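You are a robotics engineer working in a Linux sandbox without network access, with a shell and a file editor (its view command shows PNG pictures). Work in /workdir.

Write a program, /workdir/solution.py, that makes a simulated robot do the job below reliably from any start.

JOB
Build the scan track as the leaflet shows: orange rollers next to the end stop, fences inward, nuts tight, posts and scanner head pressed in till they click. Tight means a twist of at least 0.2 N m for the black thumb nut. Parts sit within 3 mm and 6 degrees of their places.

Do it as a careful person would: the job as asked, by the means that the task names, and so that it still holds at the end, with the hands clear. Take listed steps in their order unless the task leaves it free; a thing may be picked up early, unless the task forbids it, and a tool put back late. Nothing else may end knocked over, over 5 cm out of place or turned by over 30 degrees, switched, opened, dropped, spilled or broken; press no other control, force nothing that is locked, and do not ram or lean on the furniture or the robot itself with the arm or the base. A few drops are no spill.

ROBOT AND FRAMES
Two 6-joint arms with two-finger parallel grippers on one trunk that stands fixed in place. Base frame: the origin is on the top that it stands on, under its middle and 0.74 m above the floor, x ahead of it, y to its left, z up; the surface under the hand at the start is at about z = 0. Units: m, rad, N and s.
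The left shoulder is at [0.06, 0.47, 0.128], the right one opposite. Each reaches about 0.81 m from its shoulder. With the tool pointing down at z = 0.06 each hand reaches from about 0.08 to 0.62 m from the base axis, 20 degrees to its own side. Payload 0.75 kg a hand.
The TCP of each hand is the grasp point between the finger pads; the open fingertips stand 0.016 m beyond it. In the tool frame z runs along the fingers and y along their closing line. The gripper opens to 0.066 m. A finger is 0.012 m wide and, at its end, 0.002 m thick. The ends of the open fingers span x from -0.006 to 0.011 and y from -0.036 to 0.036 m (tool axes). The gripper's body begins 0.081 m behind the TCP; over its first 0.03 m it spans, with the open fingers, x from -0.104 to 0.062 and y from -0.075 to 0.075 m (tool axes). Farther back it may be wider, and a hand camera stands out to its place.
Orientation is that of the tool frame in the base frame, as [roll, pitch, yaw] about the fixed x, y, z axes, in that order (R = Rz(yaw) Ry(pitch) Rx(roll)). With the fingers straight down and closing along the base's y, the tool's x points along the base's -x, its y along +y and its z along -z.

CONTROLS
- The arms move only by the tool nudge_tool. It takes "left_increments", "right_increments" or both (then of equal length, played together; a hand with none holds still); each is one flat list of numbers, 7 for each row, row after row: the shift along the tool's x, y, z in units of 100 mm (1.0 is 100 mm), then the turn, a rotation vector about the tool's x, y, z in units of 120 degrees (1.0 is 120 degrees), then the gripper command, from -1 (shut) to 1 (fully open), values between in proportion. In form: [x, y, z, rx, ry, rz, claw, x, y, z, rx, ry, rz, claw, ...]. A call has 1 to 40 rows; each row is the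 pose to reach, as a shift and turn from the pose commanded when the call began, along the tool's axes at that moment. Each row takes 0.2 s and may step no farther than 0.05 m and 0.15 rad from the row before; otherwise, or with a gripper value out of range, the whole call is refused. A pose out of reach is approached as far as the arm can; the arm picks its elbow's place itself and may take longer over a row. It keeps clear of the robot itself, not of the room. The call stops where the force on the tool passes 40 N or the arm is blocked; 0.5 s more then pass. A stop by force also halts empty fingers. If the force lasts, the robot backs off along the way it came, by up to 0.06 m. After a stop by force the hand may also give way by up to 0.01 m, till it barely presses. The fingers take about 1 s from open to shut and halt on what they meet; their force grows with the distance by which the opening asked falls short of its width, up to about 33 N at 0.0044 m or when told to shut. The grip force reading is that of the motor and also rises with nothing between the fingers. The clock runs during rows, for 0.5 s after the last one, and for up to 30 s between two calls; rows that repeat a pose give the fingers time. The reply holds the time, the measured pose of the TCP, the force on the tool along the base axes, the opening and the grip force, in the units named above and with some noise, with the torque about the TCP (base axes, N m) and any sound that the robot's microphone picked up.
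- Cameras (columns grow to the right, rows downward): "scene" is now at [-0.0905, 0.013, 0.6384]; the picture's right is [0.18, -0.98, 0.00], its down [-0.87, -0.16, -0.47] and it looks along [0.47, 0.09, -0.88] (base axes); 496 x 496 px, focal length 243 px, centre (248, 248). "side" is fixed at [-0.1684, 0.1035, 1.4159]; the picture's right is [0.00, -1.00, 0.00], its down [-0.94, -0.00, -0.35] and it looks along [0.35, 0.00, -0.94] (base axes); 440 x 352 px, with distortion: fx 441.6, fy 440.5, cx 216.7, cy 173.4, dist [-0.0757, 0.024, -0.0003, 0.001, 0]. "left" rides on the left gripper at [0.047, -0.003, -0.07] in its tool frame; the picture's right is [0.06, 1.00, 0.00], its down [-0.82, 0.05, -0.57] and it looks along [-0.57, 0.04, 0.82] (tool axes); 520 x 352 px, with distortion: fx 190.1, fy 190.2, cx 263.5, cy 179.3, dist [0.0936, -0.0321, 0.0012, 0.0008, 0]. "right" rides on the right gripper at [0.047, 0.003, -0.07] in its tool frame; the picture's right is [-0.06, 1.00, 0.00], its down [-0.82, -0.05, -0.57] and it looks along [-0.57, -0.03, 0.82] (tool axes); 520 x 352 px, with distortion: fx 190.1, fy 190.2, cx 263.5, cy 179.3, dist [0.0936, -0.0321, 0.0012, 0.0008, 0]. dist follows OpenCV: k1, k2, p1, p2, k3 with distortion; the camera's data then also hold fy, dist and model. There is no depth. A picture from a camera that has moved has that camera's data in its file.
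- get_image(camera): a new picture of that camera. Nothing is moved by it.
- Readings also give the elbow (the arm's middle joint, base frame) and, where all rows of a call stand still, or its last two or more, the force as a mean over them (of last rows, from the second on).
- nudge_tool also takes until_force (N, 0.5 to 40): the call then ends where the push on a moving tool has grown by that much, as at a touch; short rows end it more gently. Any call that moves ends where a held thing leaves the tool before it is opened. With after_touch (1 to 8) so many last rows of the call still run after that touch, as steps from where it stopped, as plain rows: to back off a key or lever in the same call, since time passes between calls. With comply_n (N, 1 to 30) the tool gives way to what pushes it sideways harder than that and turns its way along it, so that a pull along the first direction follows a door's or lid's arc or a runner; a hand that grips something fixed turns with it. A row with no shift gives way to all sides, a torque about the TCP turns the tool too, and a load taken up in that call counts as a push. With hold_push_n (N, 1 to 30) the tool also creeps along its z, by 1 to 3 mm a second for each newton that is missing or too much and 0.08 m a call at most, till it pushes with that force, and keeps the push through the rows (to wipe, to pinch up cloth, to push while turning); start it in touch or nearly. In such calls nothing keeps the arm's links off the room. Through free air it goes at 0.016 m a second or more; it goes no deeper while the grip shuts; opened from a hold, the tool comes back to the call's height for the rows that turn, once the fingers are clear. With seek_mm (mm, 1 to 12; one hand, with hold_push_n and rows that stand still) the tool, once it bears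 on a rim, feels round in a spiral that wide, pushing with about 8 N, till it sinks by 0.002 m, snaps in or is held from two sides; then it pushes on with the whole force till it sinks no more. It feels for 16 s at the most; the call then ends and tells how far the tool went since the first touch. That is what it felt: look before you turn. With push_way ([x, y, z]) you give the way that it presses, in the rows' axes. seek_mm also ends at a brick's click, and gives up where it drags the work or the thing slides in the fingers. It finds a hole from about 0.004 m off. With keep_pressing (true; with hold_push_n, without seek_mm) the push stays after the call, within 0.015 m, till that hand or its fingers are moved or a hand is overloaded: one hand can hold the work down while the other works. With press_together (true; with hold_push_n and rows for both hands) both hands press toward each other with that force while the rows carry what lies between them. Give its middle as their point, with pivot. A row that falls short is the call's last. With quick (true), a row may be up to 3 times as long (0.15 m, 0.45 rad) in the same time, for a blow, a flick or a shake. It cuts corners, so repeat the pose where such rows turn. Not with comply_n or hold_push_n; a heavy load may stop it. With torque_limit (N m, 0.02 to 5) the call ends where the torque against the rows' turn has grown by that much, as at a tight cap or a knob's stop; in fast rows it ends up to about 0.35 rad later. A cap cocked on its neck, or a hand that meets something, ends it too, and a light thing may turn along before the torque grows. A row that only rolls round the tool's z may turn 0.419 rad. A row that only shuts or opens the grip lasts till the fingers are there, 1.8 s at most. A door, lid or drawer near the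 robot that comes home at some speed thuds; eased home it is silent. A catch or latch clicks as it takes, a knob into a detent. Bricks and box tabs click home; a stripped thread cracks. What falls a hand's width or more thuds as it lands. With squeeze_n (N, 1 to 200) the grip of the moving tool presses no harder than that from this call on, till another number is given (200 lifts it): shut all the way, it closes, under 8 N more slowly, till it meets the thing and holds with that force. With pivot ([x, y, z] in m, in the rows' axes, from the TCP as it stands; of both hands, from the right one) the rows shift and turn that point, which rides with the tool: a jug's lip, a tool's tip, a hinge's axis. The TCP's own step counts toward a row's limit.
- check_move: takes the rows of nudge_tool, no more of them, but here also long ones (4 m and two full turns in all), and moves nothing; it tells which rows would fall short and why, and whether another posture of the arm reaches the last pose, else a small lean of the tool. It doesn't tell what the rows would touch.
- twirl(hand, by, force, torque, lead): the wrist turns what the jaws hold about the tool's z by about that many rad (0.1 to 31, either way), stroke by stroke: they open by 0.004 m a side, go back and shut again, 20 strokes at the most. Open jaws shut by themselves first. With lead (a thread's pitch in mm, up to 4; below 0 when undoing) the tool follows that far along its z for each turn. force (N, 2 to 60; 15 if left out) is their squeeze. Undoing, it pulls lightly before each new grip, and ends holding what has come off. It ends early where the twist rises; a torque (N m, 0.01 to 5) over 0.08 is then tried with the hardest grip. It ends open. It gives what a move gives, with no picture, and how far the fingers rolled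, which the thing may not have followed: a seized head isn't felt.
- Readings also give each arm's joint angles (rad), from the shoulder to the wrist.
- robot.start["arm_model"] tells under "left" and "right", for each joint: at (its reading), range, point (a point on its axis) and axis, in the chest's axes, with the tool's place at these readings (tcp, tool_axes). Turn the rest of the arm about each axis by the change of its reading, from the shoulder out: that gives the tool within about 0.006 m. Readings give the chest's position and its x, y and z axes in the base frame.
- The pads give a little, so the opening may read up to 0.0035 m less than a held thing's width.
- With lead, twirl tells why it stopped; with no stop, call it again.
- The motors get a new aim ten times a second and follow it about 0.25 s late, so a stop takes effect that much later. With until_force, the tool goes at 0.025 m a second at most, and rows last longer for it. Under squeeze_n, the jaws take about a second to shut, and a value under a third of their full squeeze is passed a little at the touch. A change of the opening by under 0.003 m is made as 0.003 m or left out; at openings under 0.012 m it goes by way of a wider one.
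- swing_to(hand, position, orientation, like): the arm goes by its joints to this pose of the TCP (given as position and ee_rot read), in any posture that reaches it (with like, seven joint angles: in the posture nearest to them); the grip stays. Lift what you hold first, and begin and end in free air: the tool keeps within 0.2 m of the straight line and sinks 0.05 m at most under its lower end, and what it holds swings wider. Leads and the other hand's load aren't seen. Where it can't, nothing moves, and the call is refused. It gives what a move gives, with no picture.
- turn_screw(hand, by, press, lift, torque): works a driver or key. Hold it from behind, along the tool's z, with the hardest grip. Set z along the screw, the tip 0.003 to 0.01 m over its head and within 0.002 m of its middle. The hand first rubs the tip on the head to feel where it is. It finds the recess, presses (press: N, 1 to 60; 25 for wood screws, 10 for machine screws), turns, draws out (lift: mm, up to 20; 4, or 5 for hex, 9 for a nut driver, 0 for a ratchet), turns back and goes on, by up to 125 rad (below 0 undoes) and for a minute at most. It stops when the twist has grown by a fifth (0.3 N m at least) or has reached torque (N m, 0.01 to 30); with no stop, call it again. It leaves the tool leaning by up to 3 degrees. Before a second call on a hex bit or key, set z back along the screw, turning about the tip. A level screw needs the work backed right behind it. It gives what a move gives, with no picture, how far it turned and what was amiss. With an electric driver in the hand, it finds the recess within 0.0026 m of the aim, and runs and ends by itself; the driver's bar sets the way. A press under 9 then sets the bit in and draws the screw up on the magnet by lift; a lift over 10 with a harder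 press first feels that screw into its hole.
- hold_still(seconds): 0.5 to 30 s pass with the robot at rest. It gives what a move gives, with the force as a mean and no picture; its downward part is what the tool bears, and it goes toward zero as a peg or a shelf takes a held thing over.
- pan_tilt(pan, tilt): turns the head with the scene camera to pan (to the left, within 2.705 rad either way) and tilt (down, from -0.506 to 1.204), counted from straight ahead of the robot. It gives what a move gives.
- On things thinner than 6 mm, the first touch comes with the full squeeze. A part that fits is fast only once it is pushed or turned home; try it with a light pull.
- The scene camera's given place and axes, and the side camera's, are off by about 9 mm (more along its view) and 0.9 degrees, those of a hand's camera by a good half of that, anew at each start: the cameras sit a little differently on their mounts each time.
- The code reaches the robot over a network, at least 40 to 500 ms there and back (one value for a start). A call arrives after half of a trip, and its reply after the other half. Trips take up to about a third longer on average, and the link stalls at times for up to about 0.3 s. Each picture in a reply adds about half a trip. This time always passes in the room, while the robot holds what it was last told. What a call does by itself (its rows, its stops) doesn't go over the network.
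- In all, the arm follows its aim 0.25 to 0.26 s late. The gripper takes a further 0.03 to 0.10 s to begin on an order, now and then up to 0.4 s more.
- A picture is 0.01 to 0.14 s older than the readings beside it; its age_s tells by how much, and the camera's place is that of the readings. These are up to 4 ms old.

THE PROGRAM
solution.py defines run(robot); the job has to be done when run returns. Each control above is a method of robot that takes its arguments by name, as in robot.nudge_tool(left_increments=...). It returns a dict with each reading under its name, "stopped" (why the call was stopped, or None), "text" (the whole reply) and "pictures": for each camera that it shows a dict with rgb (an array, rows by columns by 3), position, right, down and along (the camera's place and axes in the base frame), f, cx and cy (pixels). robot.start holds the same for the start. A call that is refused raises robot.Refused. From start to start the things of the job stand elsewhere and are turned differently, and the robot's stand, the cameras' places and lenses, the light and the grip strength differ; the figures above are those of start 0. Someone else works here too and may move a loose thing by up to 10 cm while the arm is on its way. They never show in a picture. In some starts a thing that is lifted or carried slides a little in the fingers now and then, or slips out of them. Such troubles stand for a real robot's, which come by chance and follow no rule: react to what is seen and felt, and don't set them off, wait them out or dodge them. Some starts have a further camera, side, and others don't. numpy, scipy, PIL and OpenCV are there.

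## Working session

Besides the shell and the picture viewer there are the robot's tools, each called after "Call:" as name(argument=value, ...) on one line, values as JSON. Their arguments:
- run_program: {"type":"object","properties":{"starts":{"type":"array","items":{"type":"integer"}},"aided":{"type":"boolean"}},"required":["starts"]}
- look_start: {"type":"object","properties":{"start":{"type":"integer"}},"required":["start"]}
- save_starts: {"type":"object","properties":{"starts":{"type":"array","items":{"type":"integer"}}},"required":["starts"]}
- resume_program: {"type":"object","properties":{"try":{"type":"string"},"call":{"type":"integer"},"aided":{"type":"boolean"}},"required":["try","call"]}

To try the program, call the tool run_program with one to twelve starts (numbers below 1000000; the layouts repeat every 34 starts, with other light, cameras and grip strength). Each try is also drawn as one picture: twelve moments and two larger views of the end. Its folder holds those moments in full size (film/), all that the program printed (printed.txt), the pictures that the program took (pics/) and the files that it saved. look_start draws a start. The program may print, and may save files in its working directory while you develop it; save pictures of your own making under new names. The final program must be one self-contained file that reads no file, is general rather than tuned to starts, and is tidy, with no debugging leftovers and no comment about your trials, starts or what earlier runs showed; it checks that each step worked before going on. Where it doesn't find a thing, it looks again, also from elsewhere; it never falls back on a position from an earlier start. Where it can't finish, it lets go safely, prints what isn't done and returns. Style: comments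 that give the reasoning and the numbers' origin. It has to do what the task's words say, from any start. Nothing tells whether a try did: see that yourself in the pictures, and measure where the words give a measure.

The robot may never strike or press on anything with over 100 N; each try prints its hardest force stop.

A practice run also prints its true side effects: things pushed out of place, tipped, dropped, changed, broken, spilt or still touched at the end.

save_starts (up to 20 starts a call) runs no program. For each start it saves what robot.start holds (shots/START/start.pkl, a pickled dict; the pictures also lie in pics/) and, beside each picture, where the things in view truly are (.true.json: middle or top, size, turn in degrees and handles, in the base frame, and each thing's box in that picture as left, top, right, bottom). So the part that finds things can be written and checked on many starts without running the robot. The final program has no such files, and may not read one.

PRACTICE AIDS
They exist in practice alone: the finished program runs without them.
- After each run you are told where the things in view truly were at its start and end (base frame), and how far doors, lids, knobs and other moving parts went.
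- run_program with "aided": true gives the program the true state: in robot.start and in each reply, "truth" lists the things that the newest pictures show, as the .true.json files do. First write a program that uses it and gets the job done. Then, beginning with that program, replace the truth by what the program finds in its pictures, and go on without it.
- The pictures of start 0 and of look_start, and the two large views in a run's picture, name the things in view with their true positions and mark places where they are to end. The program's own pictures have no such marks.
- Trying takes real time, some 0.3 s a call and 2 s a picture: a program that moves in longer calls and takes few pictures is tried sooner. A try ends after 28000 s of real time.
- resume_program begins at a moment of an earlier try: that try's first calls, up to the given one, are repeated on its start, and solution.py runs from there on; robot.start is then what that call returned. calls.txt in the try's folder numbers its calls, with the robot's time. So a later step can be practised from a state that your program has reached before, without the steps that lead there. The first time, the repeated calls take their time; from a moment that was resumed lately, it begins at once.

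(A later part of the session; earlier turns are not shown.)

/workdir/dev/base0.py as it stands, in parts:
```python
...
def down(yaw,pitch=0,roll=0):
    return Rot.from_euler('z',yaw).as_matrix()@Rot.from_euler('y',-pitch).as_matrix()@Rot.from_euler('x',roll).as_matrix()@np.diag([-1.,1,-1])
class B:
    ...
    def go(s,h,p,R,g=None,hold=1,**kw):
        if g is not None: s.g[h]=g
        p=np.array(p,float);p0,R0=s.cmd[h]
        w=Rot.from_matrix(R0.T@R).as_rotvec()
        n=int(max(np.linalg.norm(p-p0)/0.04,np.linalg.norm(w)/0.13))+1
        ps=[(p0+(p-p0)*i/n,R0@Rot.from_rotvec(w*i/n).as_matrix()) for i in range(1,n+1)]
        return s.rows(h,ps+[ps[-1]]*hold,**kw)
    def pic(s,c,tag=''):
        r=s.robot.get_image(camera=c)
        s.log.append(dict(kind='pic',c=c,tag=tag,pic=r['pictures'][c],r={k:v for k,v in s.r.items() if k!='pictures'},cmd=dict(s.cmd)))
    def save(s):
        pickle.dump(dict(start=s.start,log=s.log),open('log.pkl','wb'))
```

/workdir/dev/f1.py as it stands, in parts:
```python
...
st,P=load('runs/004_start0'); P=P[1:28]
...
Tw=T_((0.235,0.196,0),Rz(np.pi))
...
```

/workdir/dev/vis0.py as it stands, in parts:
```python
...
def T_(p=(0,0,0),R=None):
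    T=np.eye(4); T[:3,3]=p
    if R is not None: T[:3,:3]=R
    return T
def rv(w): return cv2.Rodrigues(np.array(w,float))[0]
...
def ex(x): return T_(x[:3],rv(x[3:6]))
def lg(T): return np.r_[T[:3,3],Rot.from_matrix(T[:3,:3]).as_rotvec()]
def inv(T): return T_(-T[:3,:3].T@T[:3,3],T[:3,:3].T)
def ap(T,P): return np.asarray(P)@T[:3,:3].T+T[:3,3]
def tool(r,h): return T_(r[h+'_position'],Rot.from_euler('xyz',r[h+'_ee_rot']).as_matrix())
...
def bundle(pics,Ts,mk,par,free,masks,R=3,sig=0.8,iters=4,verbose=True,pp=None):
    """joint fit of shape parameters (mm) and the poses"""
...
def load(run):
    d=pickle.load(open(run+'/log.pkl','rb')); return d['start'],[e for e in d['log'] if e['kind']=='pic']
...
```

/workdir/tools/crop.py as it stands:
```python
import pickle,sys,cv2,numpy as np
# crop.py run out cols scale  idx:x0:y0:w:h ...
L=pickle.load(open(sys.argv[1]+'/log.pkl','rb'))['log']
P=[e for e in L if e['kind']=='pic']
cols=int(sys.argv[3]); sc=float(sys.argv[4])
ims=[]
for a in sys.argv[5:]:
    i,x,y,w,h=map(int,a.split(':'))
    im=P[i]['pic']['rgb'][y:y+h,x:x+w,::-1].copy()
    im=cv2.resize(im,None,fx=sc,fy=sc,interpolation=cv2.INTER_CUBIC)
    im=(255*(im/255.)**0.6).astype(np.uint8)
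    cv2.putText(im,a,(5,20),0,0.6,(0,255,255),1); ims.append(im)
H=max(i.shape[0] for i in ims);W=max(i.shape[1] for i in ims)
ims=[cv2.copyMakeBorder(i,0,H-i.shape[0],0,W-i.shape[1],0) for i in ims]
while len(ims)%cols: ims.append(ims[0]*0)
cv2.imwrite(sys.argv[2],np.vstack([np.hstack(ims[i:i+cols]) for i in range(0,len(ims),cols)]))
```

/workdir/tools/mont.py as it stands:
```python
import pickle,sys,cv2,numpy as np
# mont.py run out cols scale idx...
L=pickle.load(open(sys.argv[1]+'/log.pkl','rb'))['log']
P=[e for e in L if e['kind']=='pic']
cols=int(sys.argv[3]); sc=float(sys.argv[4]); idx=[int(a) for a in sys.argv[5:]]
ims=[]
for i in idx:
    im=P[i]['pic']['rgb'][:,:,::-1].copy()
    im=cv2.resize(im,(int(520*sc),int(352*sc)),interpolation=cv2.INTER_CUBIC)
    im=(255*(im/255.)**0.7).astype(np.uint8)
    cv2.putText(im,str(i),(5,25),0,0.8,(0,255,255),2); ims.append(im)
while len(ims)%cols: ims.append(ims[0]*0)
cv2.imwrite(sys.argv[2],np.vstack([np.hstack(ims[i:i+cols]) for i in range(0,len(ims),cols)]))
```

View /workdir/view/a.png

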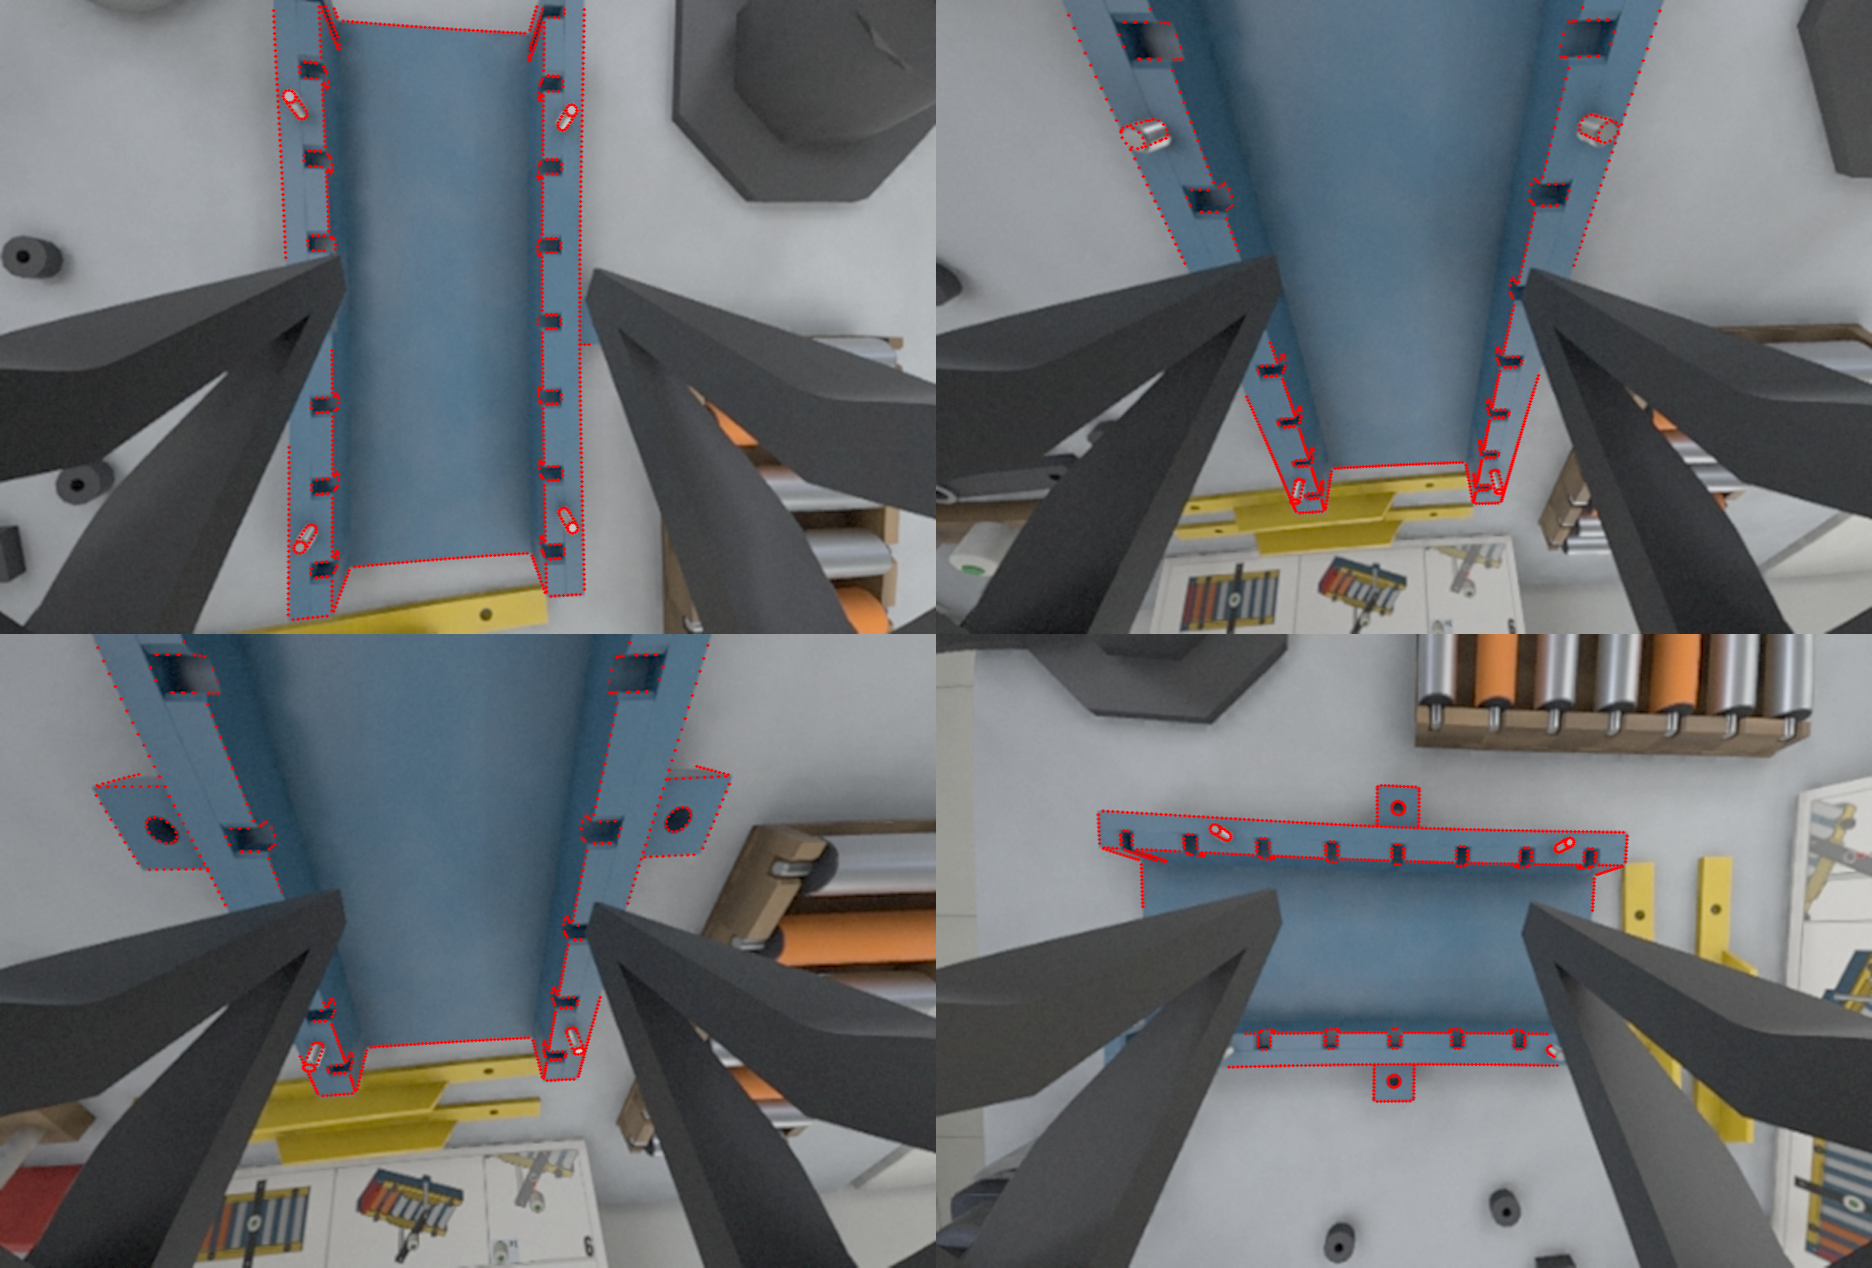

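```bash
cd /workdir; cat > dev/k1.py <<'E'
from f1 import *
par,Ts=pickle.load(open('dev/Ts.pkl','rb'))
par.update(H=40,yo=88,yi=64,ym=76,zf=3,x0=-159,pitch=48,xe=169,sw=9,ew=7,zb=29.5,eb=3,ch=2,cz=2,xa=-15,aw=32,ah=28,ya=106,ra=5,s0=-135,s1=105,ys=76,rs=3,st=56)
par,Ts=bundle(pics,Ts,frame,par,['zf','xe','sw','ew','zb','ra','rs','st','ah'],[mask]*len(pics),R=3,sig=0.7,iters=5)
pickle.dump((par,Ts),open('dev/Ts2.pkl','wb'))
E
python3 dev/k1.py; cat > dev/k2.py <<'E'
from f1 import *
np.set_printoptions(suppress=True,linewidth=200,precision=2)
par,Ts=pickle.load(open('dev/Ts2.pkl','rb'))
am=st['arm_model']['left']; J=[0,1,3,4,5,6]
def fk(q,am=am):
    T=np.eye(4); ax=[]
    for j,a in zip(J,q):
        p=np.array(am['point'][j])+[0,0,0.128]; w=np.array(am['axis'][j]); w=w/np.linalg.norm(w)
        ax.append((ap(T,p),T[:3,:3]@w))
        T=T@T_(p)@T_(R=rv(w*(a-am['at'][j])))@T_(-p)
    u,_,v=np.linalg.svd(np.array(am['tool_axes']).T)
    return T@T_(np.array(am['tcp'])+[0,0,0.128],u@v),ax
Q=np.array([np.array(e['r']['left_joint angles'])[J] for e in P])
if __name__=='__main__':
  T0,ax=fk(np.zeros(6)); print(T0); print(np.array([np.r_[a[0]*1000,a[1]] for a in ax]))
  for e,p,q in list(zip(P,pics,Q))[:6]:
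    d=lg(inv(fk(q)[0])@tool(e['r'],'left')); c=lg(inv(tool(e['r'],'left'))@p.T); print(d[:3]*1e3,np.degrees(d[3:]),c[:3]*1e3,np.degrees(c[3:]))
  C=[inv(fk(q)[0])@p.T for q,p in zip(Q,pics)]
  keep=[i for i in range(len(pics)) if i not in(7,14)]
  def res(x):
    r=[]
    for i in keep:
        T=fk(Q[i]+x[:6])[0]@C[i]@ex(x[6:12]); d=lg(inv(T)@Tw@ex([x[12],x[13],0,0,0,x[14]])@inv(Ts[i])); r.append(np.r_[d[:3]*1e3,np.degrees(d[3:])*3])
    return np.r_[np.ravel(r),x[6:9]/0.005,x[9:12]/0.008,x[12:14]/0.0003,x[14]/0.005]
  s=least_squares(res,np.zeros(15)); print(np.degrees(s.x[:6]),s.x[6:9]*1e3,np.degrees(s.x[9:12]),s.x[12:]*1e3)
  x=s.x
  for k,i in enumerate(keep):
    def r2(dq):
        T=fk(Q[i]+dq)[0]@C[i]@ex(x[6:12]); d=lg(inv(T)@Tw@ex([x[12],x[13],0,0,0,x[14]])@inv(Ts[i])); return np.r_[d[:3]*1e3,np.degrees(d[3:])*3]
    dq=least_squares(r2,np.zeros(6)).x
    print(i,s.fun[6*k:6*k+3],s.fun[6*k+3:6*k+6]/3,'dq',np.degrees(dq),'q',Q[i])
E
python3 dev/k2.py
```

```text
{'zf': 1.44, 'xe': 169.26, 'sw': 8.72, 'ew': 6.98, 'zb': 29.05, 'ra': 4.95, 'rs': 3.06, 'st': 54.33, 'ah': 26.86} w [0.5  0.53 0.5  0.5  0.52 0.53 0.52 0.46 0.52 0.5  0.51 0.49 0.55 0.51
 0.34 0.51 0.58 0.49 0.52 0.49 0.49 0.51 0.55 0.46 0.58 0.51 0.55]
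[[ 1.    0.   -0.    0.12]
 [-0.    1.    0.    0.47]
 [ 0.   -0.    1.    0.93]
 [ 0.    0.    0.    1.  ]]
[[ 60.   470.    80.     0.     0.    -1.  ]
 [ 60.   470.   128.    -0.     1.     0.  ]
 [119.55 469.95 428.01  -0.     1.     0.  ]
 [119.5  470.   628.02  -0.     0.    -1.  ]
 [119.58 469.99 728.05  -0.     1.     0.  ]
 [119.61 470.03 832.78  -0.     0.    -1.  ]]
[-0.14  0.11 -0.22] [-0.03  0.05 -0.02] [ 46.65  -2.81 -69.51] [-27.97 -26.51  83.51]
[-0.15  0.3   0.19] [ 0.01  0.06 -0.05] [ 46.72  -2.73 -69.61] [-28.13 -26.47  83.61]
[ 0.18 -0.15 -0.17] [-0.05 -0.04 -0.03] [ 47.02  -2.48 -69.35] [-28.07 -26.45  83.66]
[-0.27  0.13 -0.15] [-0.03 -0.02  0.11] [ 47.4   -2.77 -69.56] [-28.1  -26.45  83.57]
[ 0.05 -0.28 -0.51] [ 0.04 -0.06  0.04] [ 47.02  -2.49 -69.41] [-28.05 -26.45  83.6 ]
[ 0.27 -0.36  0.08] [-0.03  0.    0.08] [ 47.02  -2.42 -69.67] [-28.06 -26.42  83.65]
[ 0.67  1.05 -0.76 -3.07  1.41 -1.66] [ 1.56 -2.34  4.94] [0.05 0.23 0.15] [ 0.38 -0.43  7.69]
0 [-0.35  0.4  -1.53] [-0.05 -0.04  0.1 ] dq [ 0.71  1.21 -1.3  -3.03  1.75 -1.6 ] q [0.66 0.29 1.22 0.4  2.09 0.77]
1 [-0.1   0.88 -0.51] [ 0.03 -0.14  0.07] dq [ 0.59  1.16 -1.01 -3.01  1.54 -1.81] q [0.74 0.17 1.64 0.4  1.78 0.75]
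2 [ 0.52 -0.38  1.05] [0.04 0.15 0.12] dq [ 0.57  1.07 -0.57 -3.07  1.4  -1.75] q [ 1.35 -0.26  1.94 -0.01  1.46  1.35]
3 [ 0.63 -0.08  1.52] [ 0.07  0.06 -0.  ] dq [ 0.43  1.1  -0.55 -3.02  1.2  -1.86] q [ 1.26 -0.18  2.13 -0.01  1.19  1.26]
4 [-0.05 -0.46  0.1 ] [ 0.03  0.08 -0.  ] dq [ 0.71  1.07 -0.71 -3.08  1.41 -1.56] q [ 0.96 -0.03  1.98 -0.01  1.2   0.96]
5 [-0.91  0.69 -0.67] [-0.02 -0.05 -0.05] dq [ 0.72  1.13 -1.03 -3.    1.55 -1.57] q [0.59 0.18 1.86 0.21 1.44 0.52]
6 [-0.18  0.51  0.73] [ 0.02 -0.14 -0.08] dq [ 0.54  1.17 -0.77 -2.96  1.24 -1.83] q [ 0.76 -0.03  2.15  0.27  1.33  0.65]
8 [-0.3   1.42  0.03] [0.11 0.   0.05] dq [ 0.51  1.25 -1.08 -3.05  1.66 -1.82] q [0.98 0.22 1.81 0.33 1.36 0.87]
9 [-0.88  1.45 -0.92] [ 0.04  0.01 -0.02] dq [ 0.63  1.26 -1.33 -3.05  1.79 -1.6 ] q [0.81 0.42 1.51 0.28 1.5  0.75]
10 [ 0.58  0.83 -0.44] [ 0.12 -0.08 -0.1 ] dq [ 0.61  1.3  -1.17 -3.05  1.71 -1.71] q [ 1.11  0.19  1.45 -0.23  1.96 -0.49]
11 [-0.47 -0.74  1.  ] [-0.02  0.02  0.02] dq [ 0.73  1.01 -0.48 -3.08  1.15 -1.59] q [ 0.77 -0.34  2.09 -0.01  1.39 -0.8 ]
12 [ 0.37 -0.66 -0.06] [-0.02  0.03 -0.01] dq [ 0.55  1.01 -0.66 -3.08  1.31 -1.74] q [ 0.98 -0.02  2.04 -0.01  1.13 -0.59]
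13 [ 0.05  0.23 -0.42] [-0.01  0.14  0.01] dq [ 0.68  0.99 -0.77 -3.15  1.41 -1.55] q [ 0.79  0.15  1.82 -0.01  1.18 -0.78]
15 [-0.04 -0.81  1.42] [-0.01 -0.05  0.13] dq [ 0.83  1.2  -0.55 -3.03  0.99 -1.74] q [ 0.43 -0.45  2.44  0.32  1.04 -1.29]
16 [ 1.05  0.54 -0.13] [ 0.09 -0.03 -0.1 ] dq [ 0.54  1.24 -1.07 -3.06  1.63 -1.74] q [ 1.1   0.22  1.75 -0.14  1.45 -0.43]
17 [ 0.44 -2.15  1.61] [0.04 0.01 0.03] dq [ 0.6   0.93 -0.19 -3.07  1.01 -1.72] q [ 1.18 -0.56  2.25 -0.01  1.46  0.38]
18 [-0.26  0.49  0.49] [-0.01  0.12  0.01] dq [ 0.77  0.96 -0.63 -3.05  1.28 -1.49] q [ 0.53 -0.07  1.82  0.    1.4  -1.67]
19 [ 0.41  0.83 -0.91] [ 0.1   0.03 -0.05] dq [ 0.75  1.06 -0.98 -3.14  1.58 -1.52] q [ 0.69  0.21  1.46  0.    1.48 -2.3 ]
20 [ 0.31  0.13 -0.23] [ 0.12 -0.03 -0.09] dq [ 0.75  1.1  -0.84 -3.22  1.46 -1.48] q [ 0.84  0.08  1.85  0.    1.22 -2.17]
21 [-0.58 -0.05 -0.6 ] [0.03 0.05 0.05] dq [ 0.74  0.91 -0.67 -3.14  1.45 -1.6 ] q [ 0.84  0.02  1.67 -0.01  1.48 -0.65]
22 [-0.22 -0.45  0.13] [-0.1   0.14  0.11] dq [ 0.73  1.19 -0.86 -3.14  1.57 -1.59] q [ 1.16 -0.02  1.69 -0.01  1.47  1.66]
23 [ 0.23 -0.95 -0.4 ] [-0.23 -0.06  0.01] dq [ 0.81  1.28 -1.04 -3.21  1.66 -1.55] q [ 1.1   0.12  1.52 -0.01  1.51  2.59]
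24 [-0.48 -0.75  0.59] [-0.1   0.03 -0.15] dq [ 0.68  1.21 -0.78 -3.19  1.32 -1.45] q [ 0.99 -0.01  2.02 -0.01  1.13  2.5 ]
25 [ 0.42 -0.08 -0.54] [-0.15 -0.13 -0.  ] dq [ 0.78  1.09 -0.93 -3.26  1.6  -1.59] q [1.   0.32 1.26 0.11 1.41 2.49]
26 [-0.11 -0.93 -1.14] [-0.1   0.01  0.03] dq [ 0.89  0.88 -0.63 -3.16  1.43 -1.46] q [ 0.85  0.03  1.64 -0.    1.48  0.85]
```

```bash
cd /workdir
cat dev/base0.py > solution.py; cat >> solution.py <<'E'
def run(robot):
    b=B(robot)
    try:
        b.go('left',[0.3,0.44,0.25],down(0))
        for p,y,pi,ro in [([0.25,0.44,0.12],0,0,0),([0.36,0.44,0.12],0,-0.4,0),([0.32,0.37,0.08],0,-0.4,0),([0.32,0.50,0.08],0,-0.4,0),([0.32,0.40,0.13],-1.57,-0.5,0),([0.42,0.50,0.1],-1.57,0,0),([0.42,0.42,0.08],-1.57,-0.5,0),
                          ([0.42,0.38,0.1],1.57,0,0),([0.35,0.33,0.07],1.57,0.4,0),([0.52,0.44,0.15],0,-0.3,0)]:
            b.go('left',p,down(y,pi,ro),hold=2); b.pic('left','tray')
        for p,y,pi,ro in [([0.45,0.2,0.12],0,0,0),([0.47,0.2,0.08],-0.7,0,0),([0.47,0.22,0.08],-1.5,0,0),([0.47,0.12,0.1],-1.5,0,0),([0.42,0.12,0.12],-0.3,0.1,0),([0.51,0.2,0.1],-2.2,0,0)]:
            b.go('left',p,down(y,pi,ro),hold=2); b.pic('left','rail')
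        b.go('left',[0.3,0.44,0.25],down(0))
        for p,y,pi,ro in [([0.25,0.0,0.22],1.3,0,0),([0.2,0.08,0.15],1.4,0.2,0),([0.15,0.1,0.15],1.0,0.2,0.2),([0.32,0.05,0.15],1.9,0.2,-0.2),([0.25,0.12,0.12],1.3,0.6,0),([0.25,0.0,0.25],0.3,0,0.4),([0.3,0.0,0.25],2.6,0,-0.4),([0.25,-0.1,0.3],1.4,0.2,0)]:
            b.go('right',p,down(y,pi,ro),hold=2); b.pic('right','frame')
        for p,y,pi,ro in [([0.2,-0.1,0.12],0,0,0),([0.2,-0.135,0.05],0,0,0),([0.18,-0.135,0.04],0,0.3,0),([0.23,-0.135,0.05],0,-0.5,0),([0.25,-0.17,0.05],-1,0,0)]:
            b.go('right',p,down(y,pi,ro),hold=2); b.pic('right','nut')
        for p,y,pi,ro in [([0.36,-0.2,0.12],0,0,0),([0.38,-0.2,0.06],0,0,0),([0.38,-0.27,0.06],0,0.1,0),([0.38,-0.12,0.06],0,0.1,0),([0.39,-0.2,0.12],0,0.6,0),([0.38,-0.25,0.14],0,0.9,0),([0.38,-0.12,0.16],0,0.7,0),
                          ([0.38,-0.2,0.24],0,0,0),([0.5,-0.2,0.22],0,-0.2,0),([0.48,-0.3,0.22],1.5,0,0),([0.45,-0.33,0.15],1.3,0.5,0),([0.53,-0.36,0.12],1.4,0.3,0),([0.57,-0.33,0.08],1.5,0.3,0),([0.57,-0.28,0.13],1.5,0.,0),([0.53,-0.33,0.22],1.0,0.,0),([0.35,-0.2,0.22],0,0.,0)]:
            b.go('right',p,down(y,pi,ro),hold=2); b.pic('right','stand')
        b.go('right',[0.25,-0.25,0.2],down(0))
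        b.go('right',[0.13,-0.2,0.05],down(1.2,-0.3))
        for g in (1,0.6,0.2,-0.2,-0.6,-1):
            b.go('right',[0.13,-0.2,0.05],down(1.2,-0.3),g=g,hold=4); b.pic('right','gap')
        b.pic('scene')
    finally: b.save()
E
```

```text
(no output)
```

Call:
run_program(starts=[0])

```text
start 0: the program ran to its end; ended at 136 s after 107 calls; force stops 0; side effects: none; picture: runs/005_start0/film.png
truly, at the start (base frame, m): track frame middle [0.235, 0.196, 0.03], turned -180.0 degrees; steel roller middle [0.278, 0.44, 0.024], turned 180.0 degrees; steel roller middle [0.368, 0.44, 0.024], turned 0.0 degrees; steel roller middle [0.416, 0.44, 0.024], turned 180.0 degrees; steel roller middle [0.506, 0.44, 0.024], turned 0.0 degrees; steel roller middle [0.554, 0.44, 0.024], turned 180.0 degrees; brake roller middle [0.322, 0.44, 0.024], turned 0.0 degrees; brake roller middle [0.46, 0.44, 0.024], turned 0.0 degrees; end stop middle [0.573, -0.184, 0.033], turned -1.0 degrees; guide rail middle [0.469, 0.107, 0.015], turned -86.0 degrees; guide rail middle [0.529, 0.113, 0.015], turned -88.0 degrees; arch beam middle [0.406, -0.198, 0.008], turned -84.0 degrees; black thumb nut middle [0.207, -0.054, 0.007], turned -62.0 degrees; black thumb nut middle [0.205, -0.135, 0.007], turned 141.0 degrees; black thumb nut middle [0.348, -0.028, 0.007], turned 139.0 degrees; black thumb nut middle [0.267, -0.176, 0.007], turned 81.0 degrees
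truly, at the end (base frame, m): track frame middle [0.235, 0.196, 0.03], turned -180.0 degrees; steel roller middle [0.278, 0.44, 0.024], turned 180.0 degrees; steel roller middle [0.368, 0.44, 0.024], turned 0.0 degrees; steel roller middle [0.416, 0.44, 0.024], turned 180.0 degrees; steel roller middle [0.506, 0.44, 0.024], turned 0.0 degrees; steel roller middle [0.554, 0.44, 0.024], turned 180.0 degrees; brake roller middle [0.322, 0.44, 0.024], turned 0.0 degrees; brake roller middle [0.46, 0.44, 0.024], turned 0.0 degrees; end stop middle [0.573, -0.184, 0.033], turned -1.0 degrees; guide rail middle [0.482, 0.134, 0.015], turned -87.0 degrees; guide rail middle [0.529, 0.113, 0.015], turned -88.0 degrees; arch beam middle [0.406, -0.198, 0.008], turned -84.0 degrees; black thumb nut middle [0.207, -0.054, 0.007], turned -62.0 degrees; black thumb nut middle [0.205, -0.135, 0.007], turned 141.0 degrees; black thumb nut middle [0.348, -0.028, 0.007], turned 139.0 degrees; black thumb nut middle [0.267, -0.176, 0.007], turned 81.0 degrees
```

```bash
cd /workdir; python3 tools/mont.py runs/005_start0 view/a.png 4 0.95 0 2 4 5 6 7 8 10 11 12 13 14 25 26 27 28; python3 tools/mont.py runs/005_start0 view/b.png 4 0.95 30 31 33 34 35 36 37 38 39 40 41 42 45 47 49 50
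```

```text
(no output)
```

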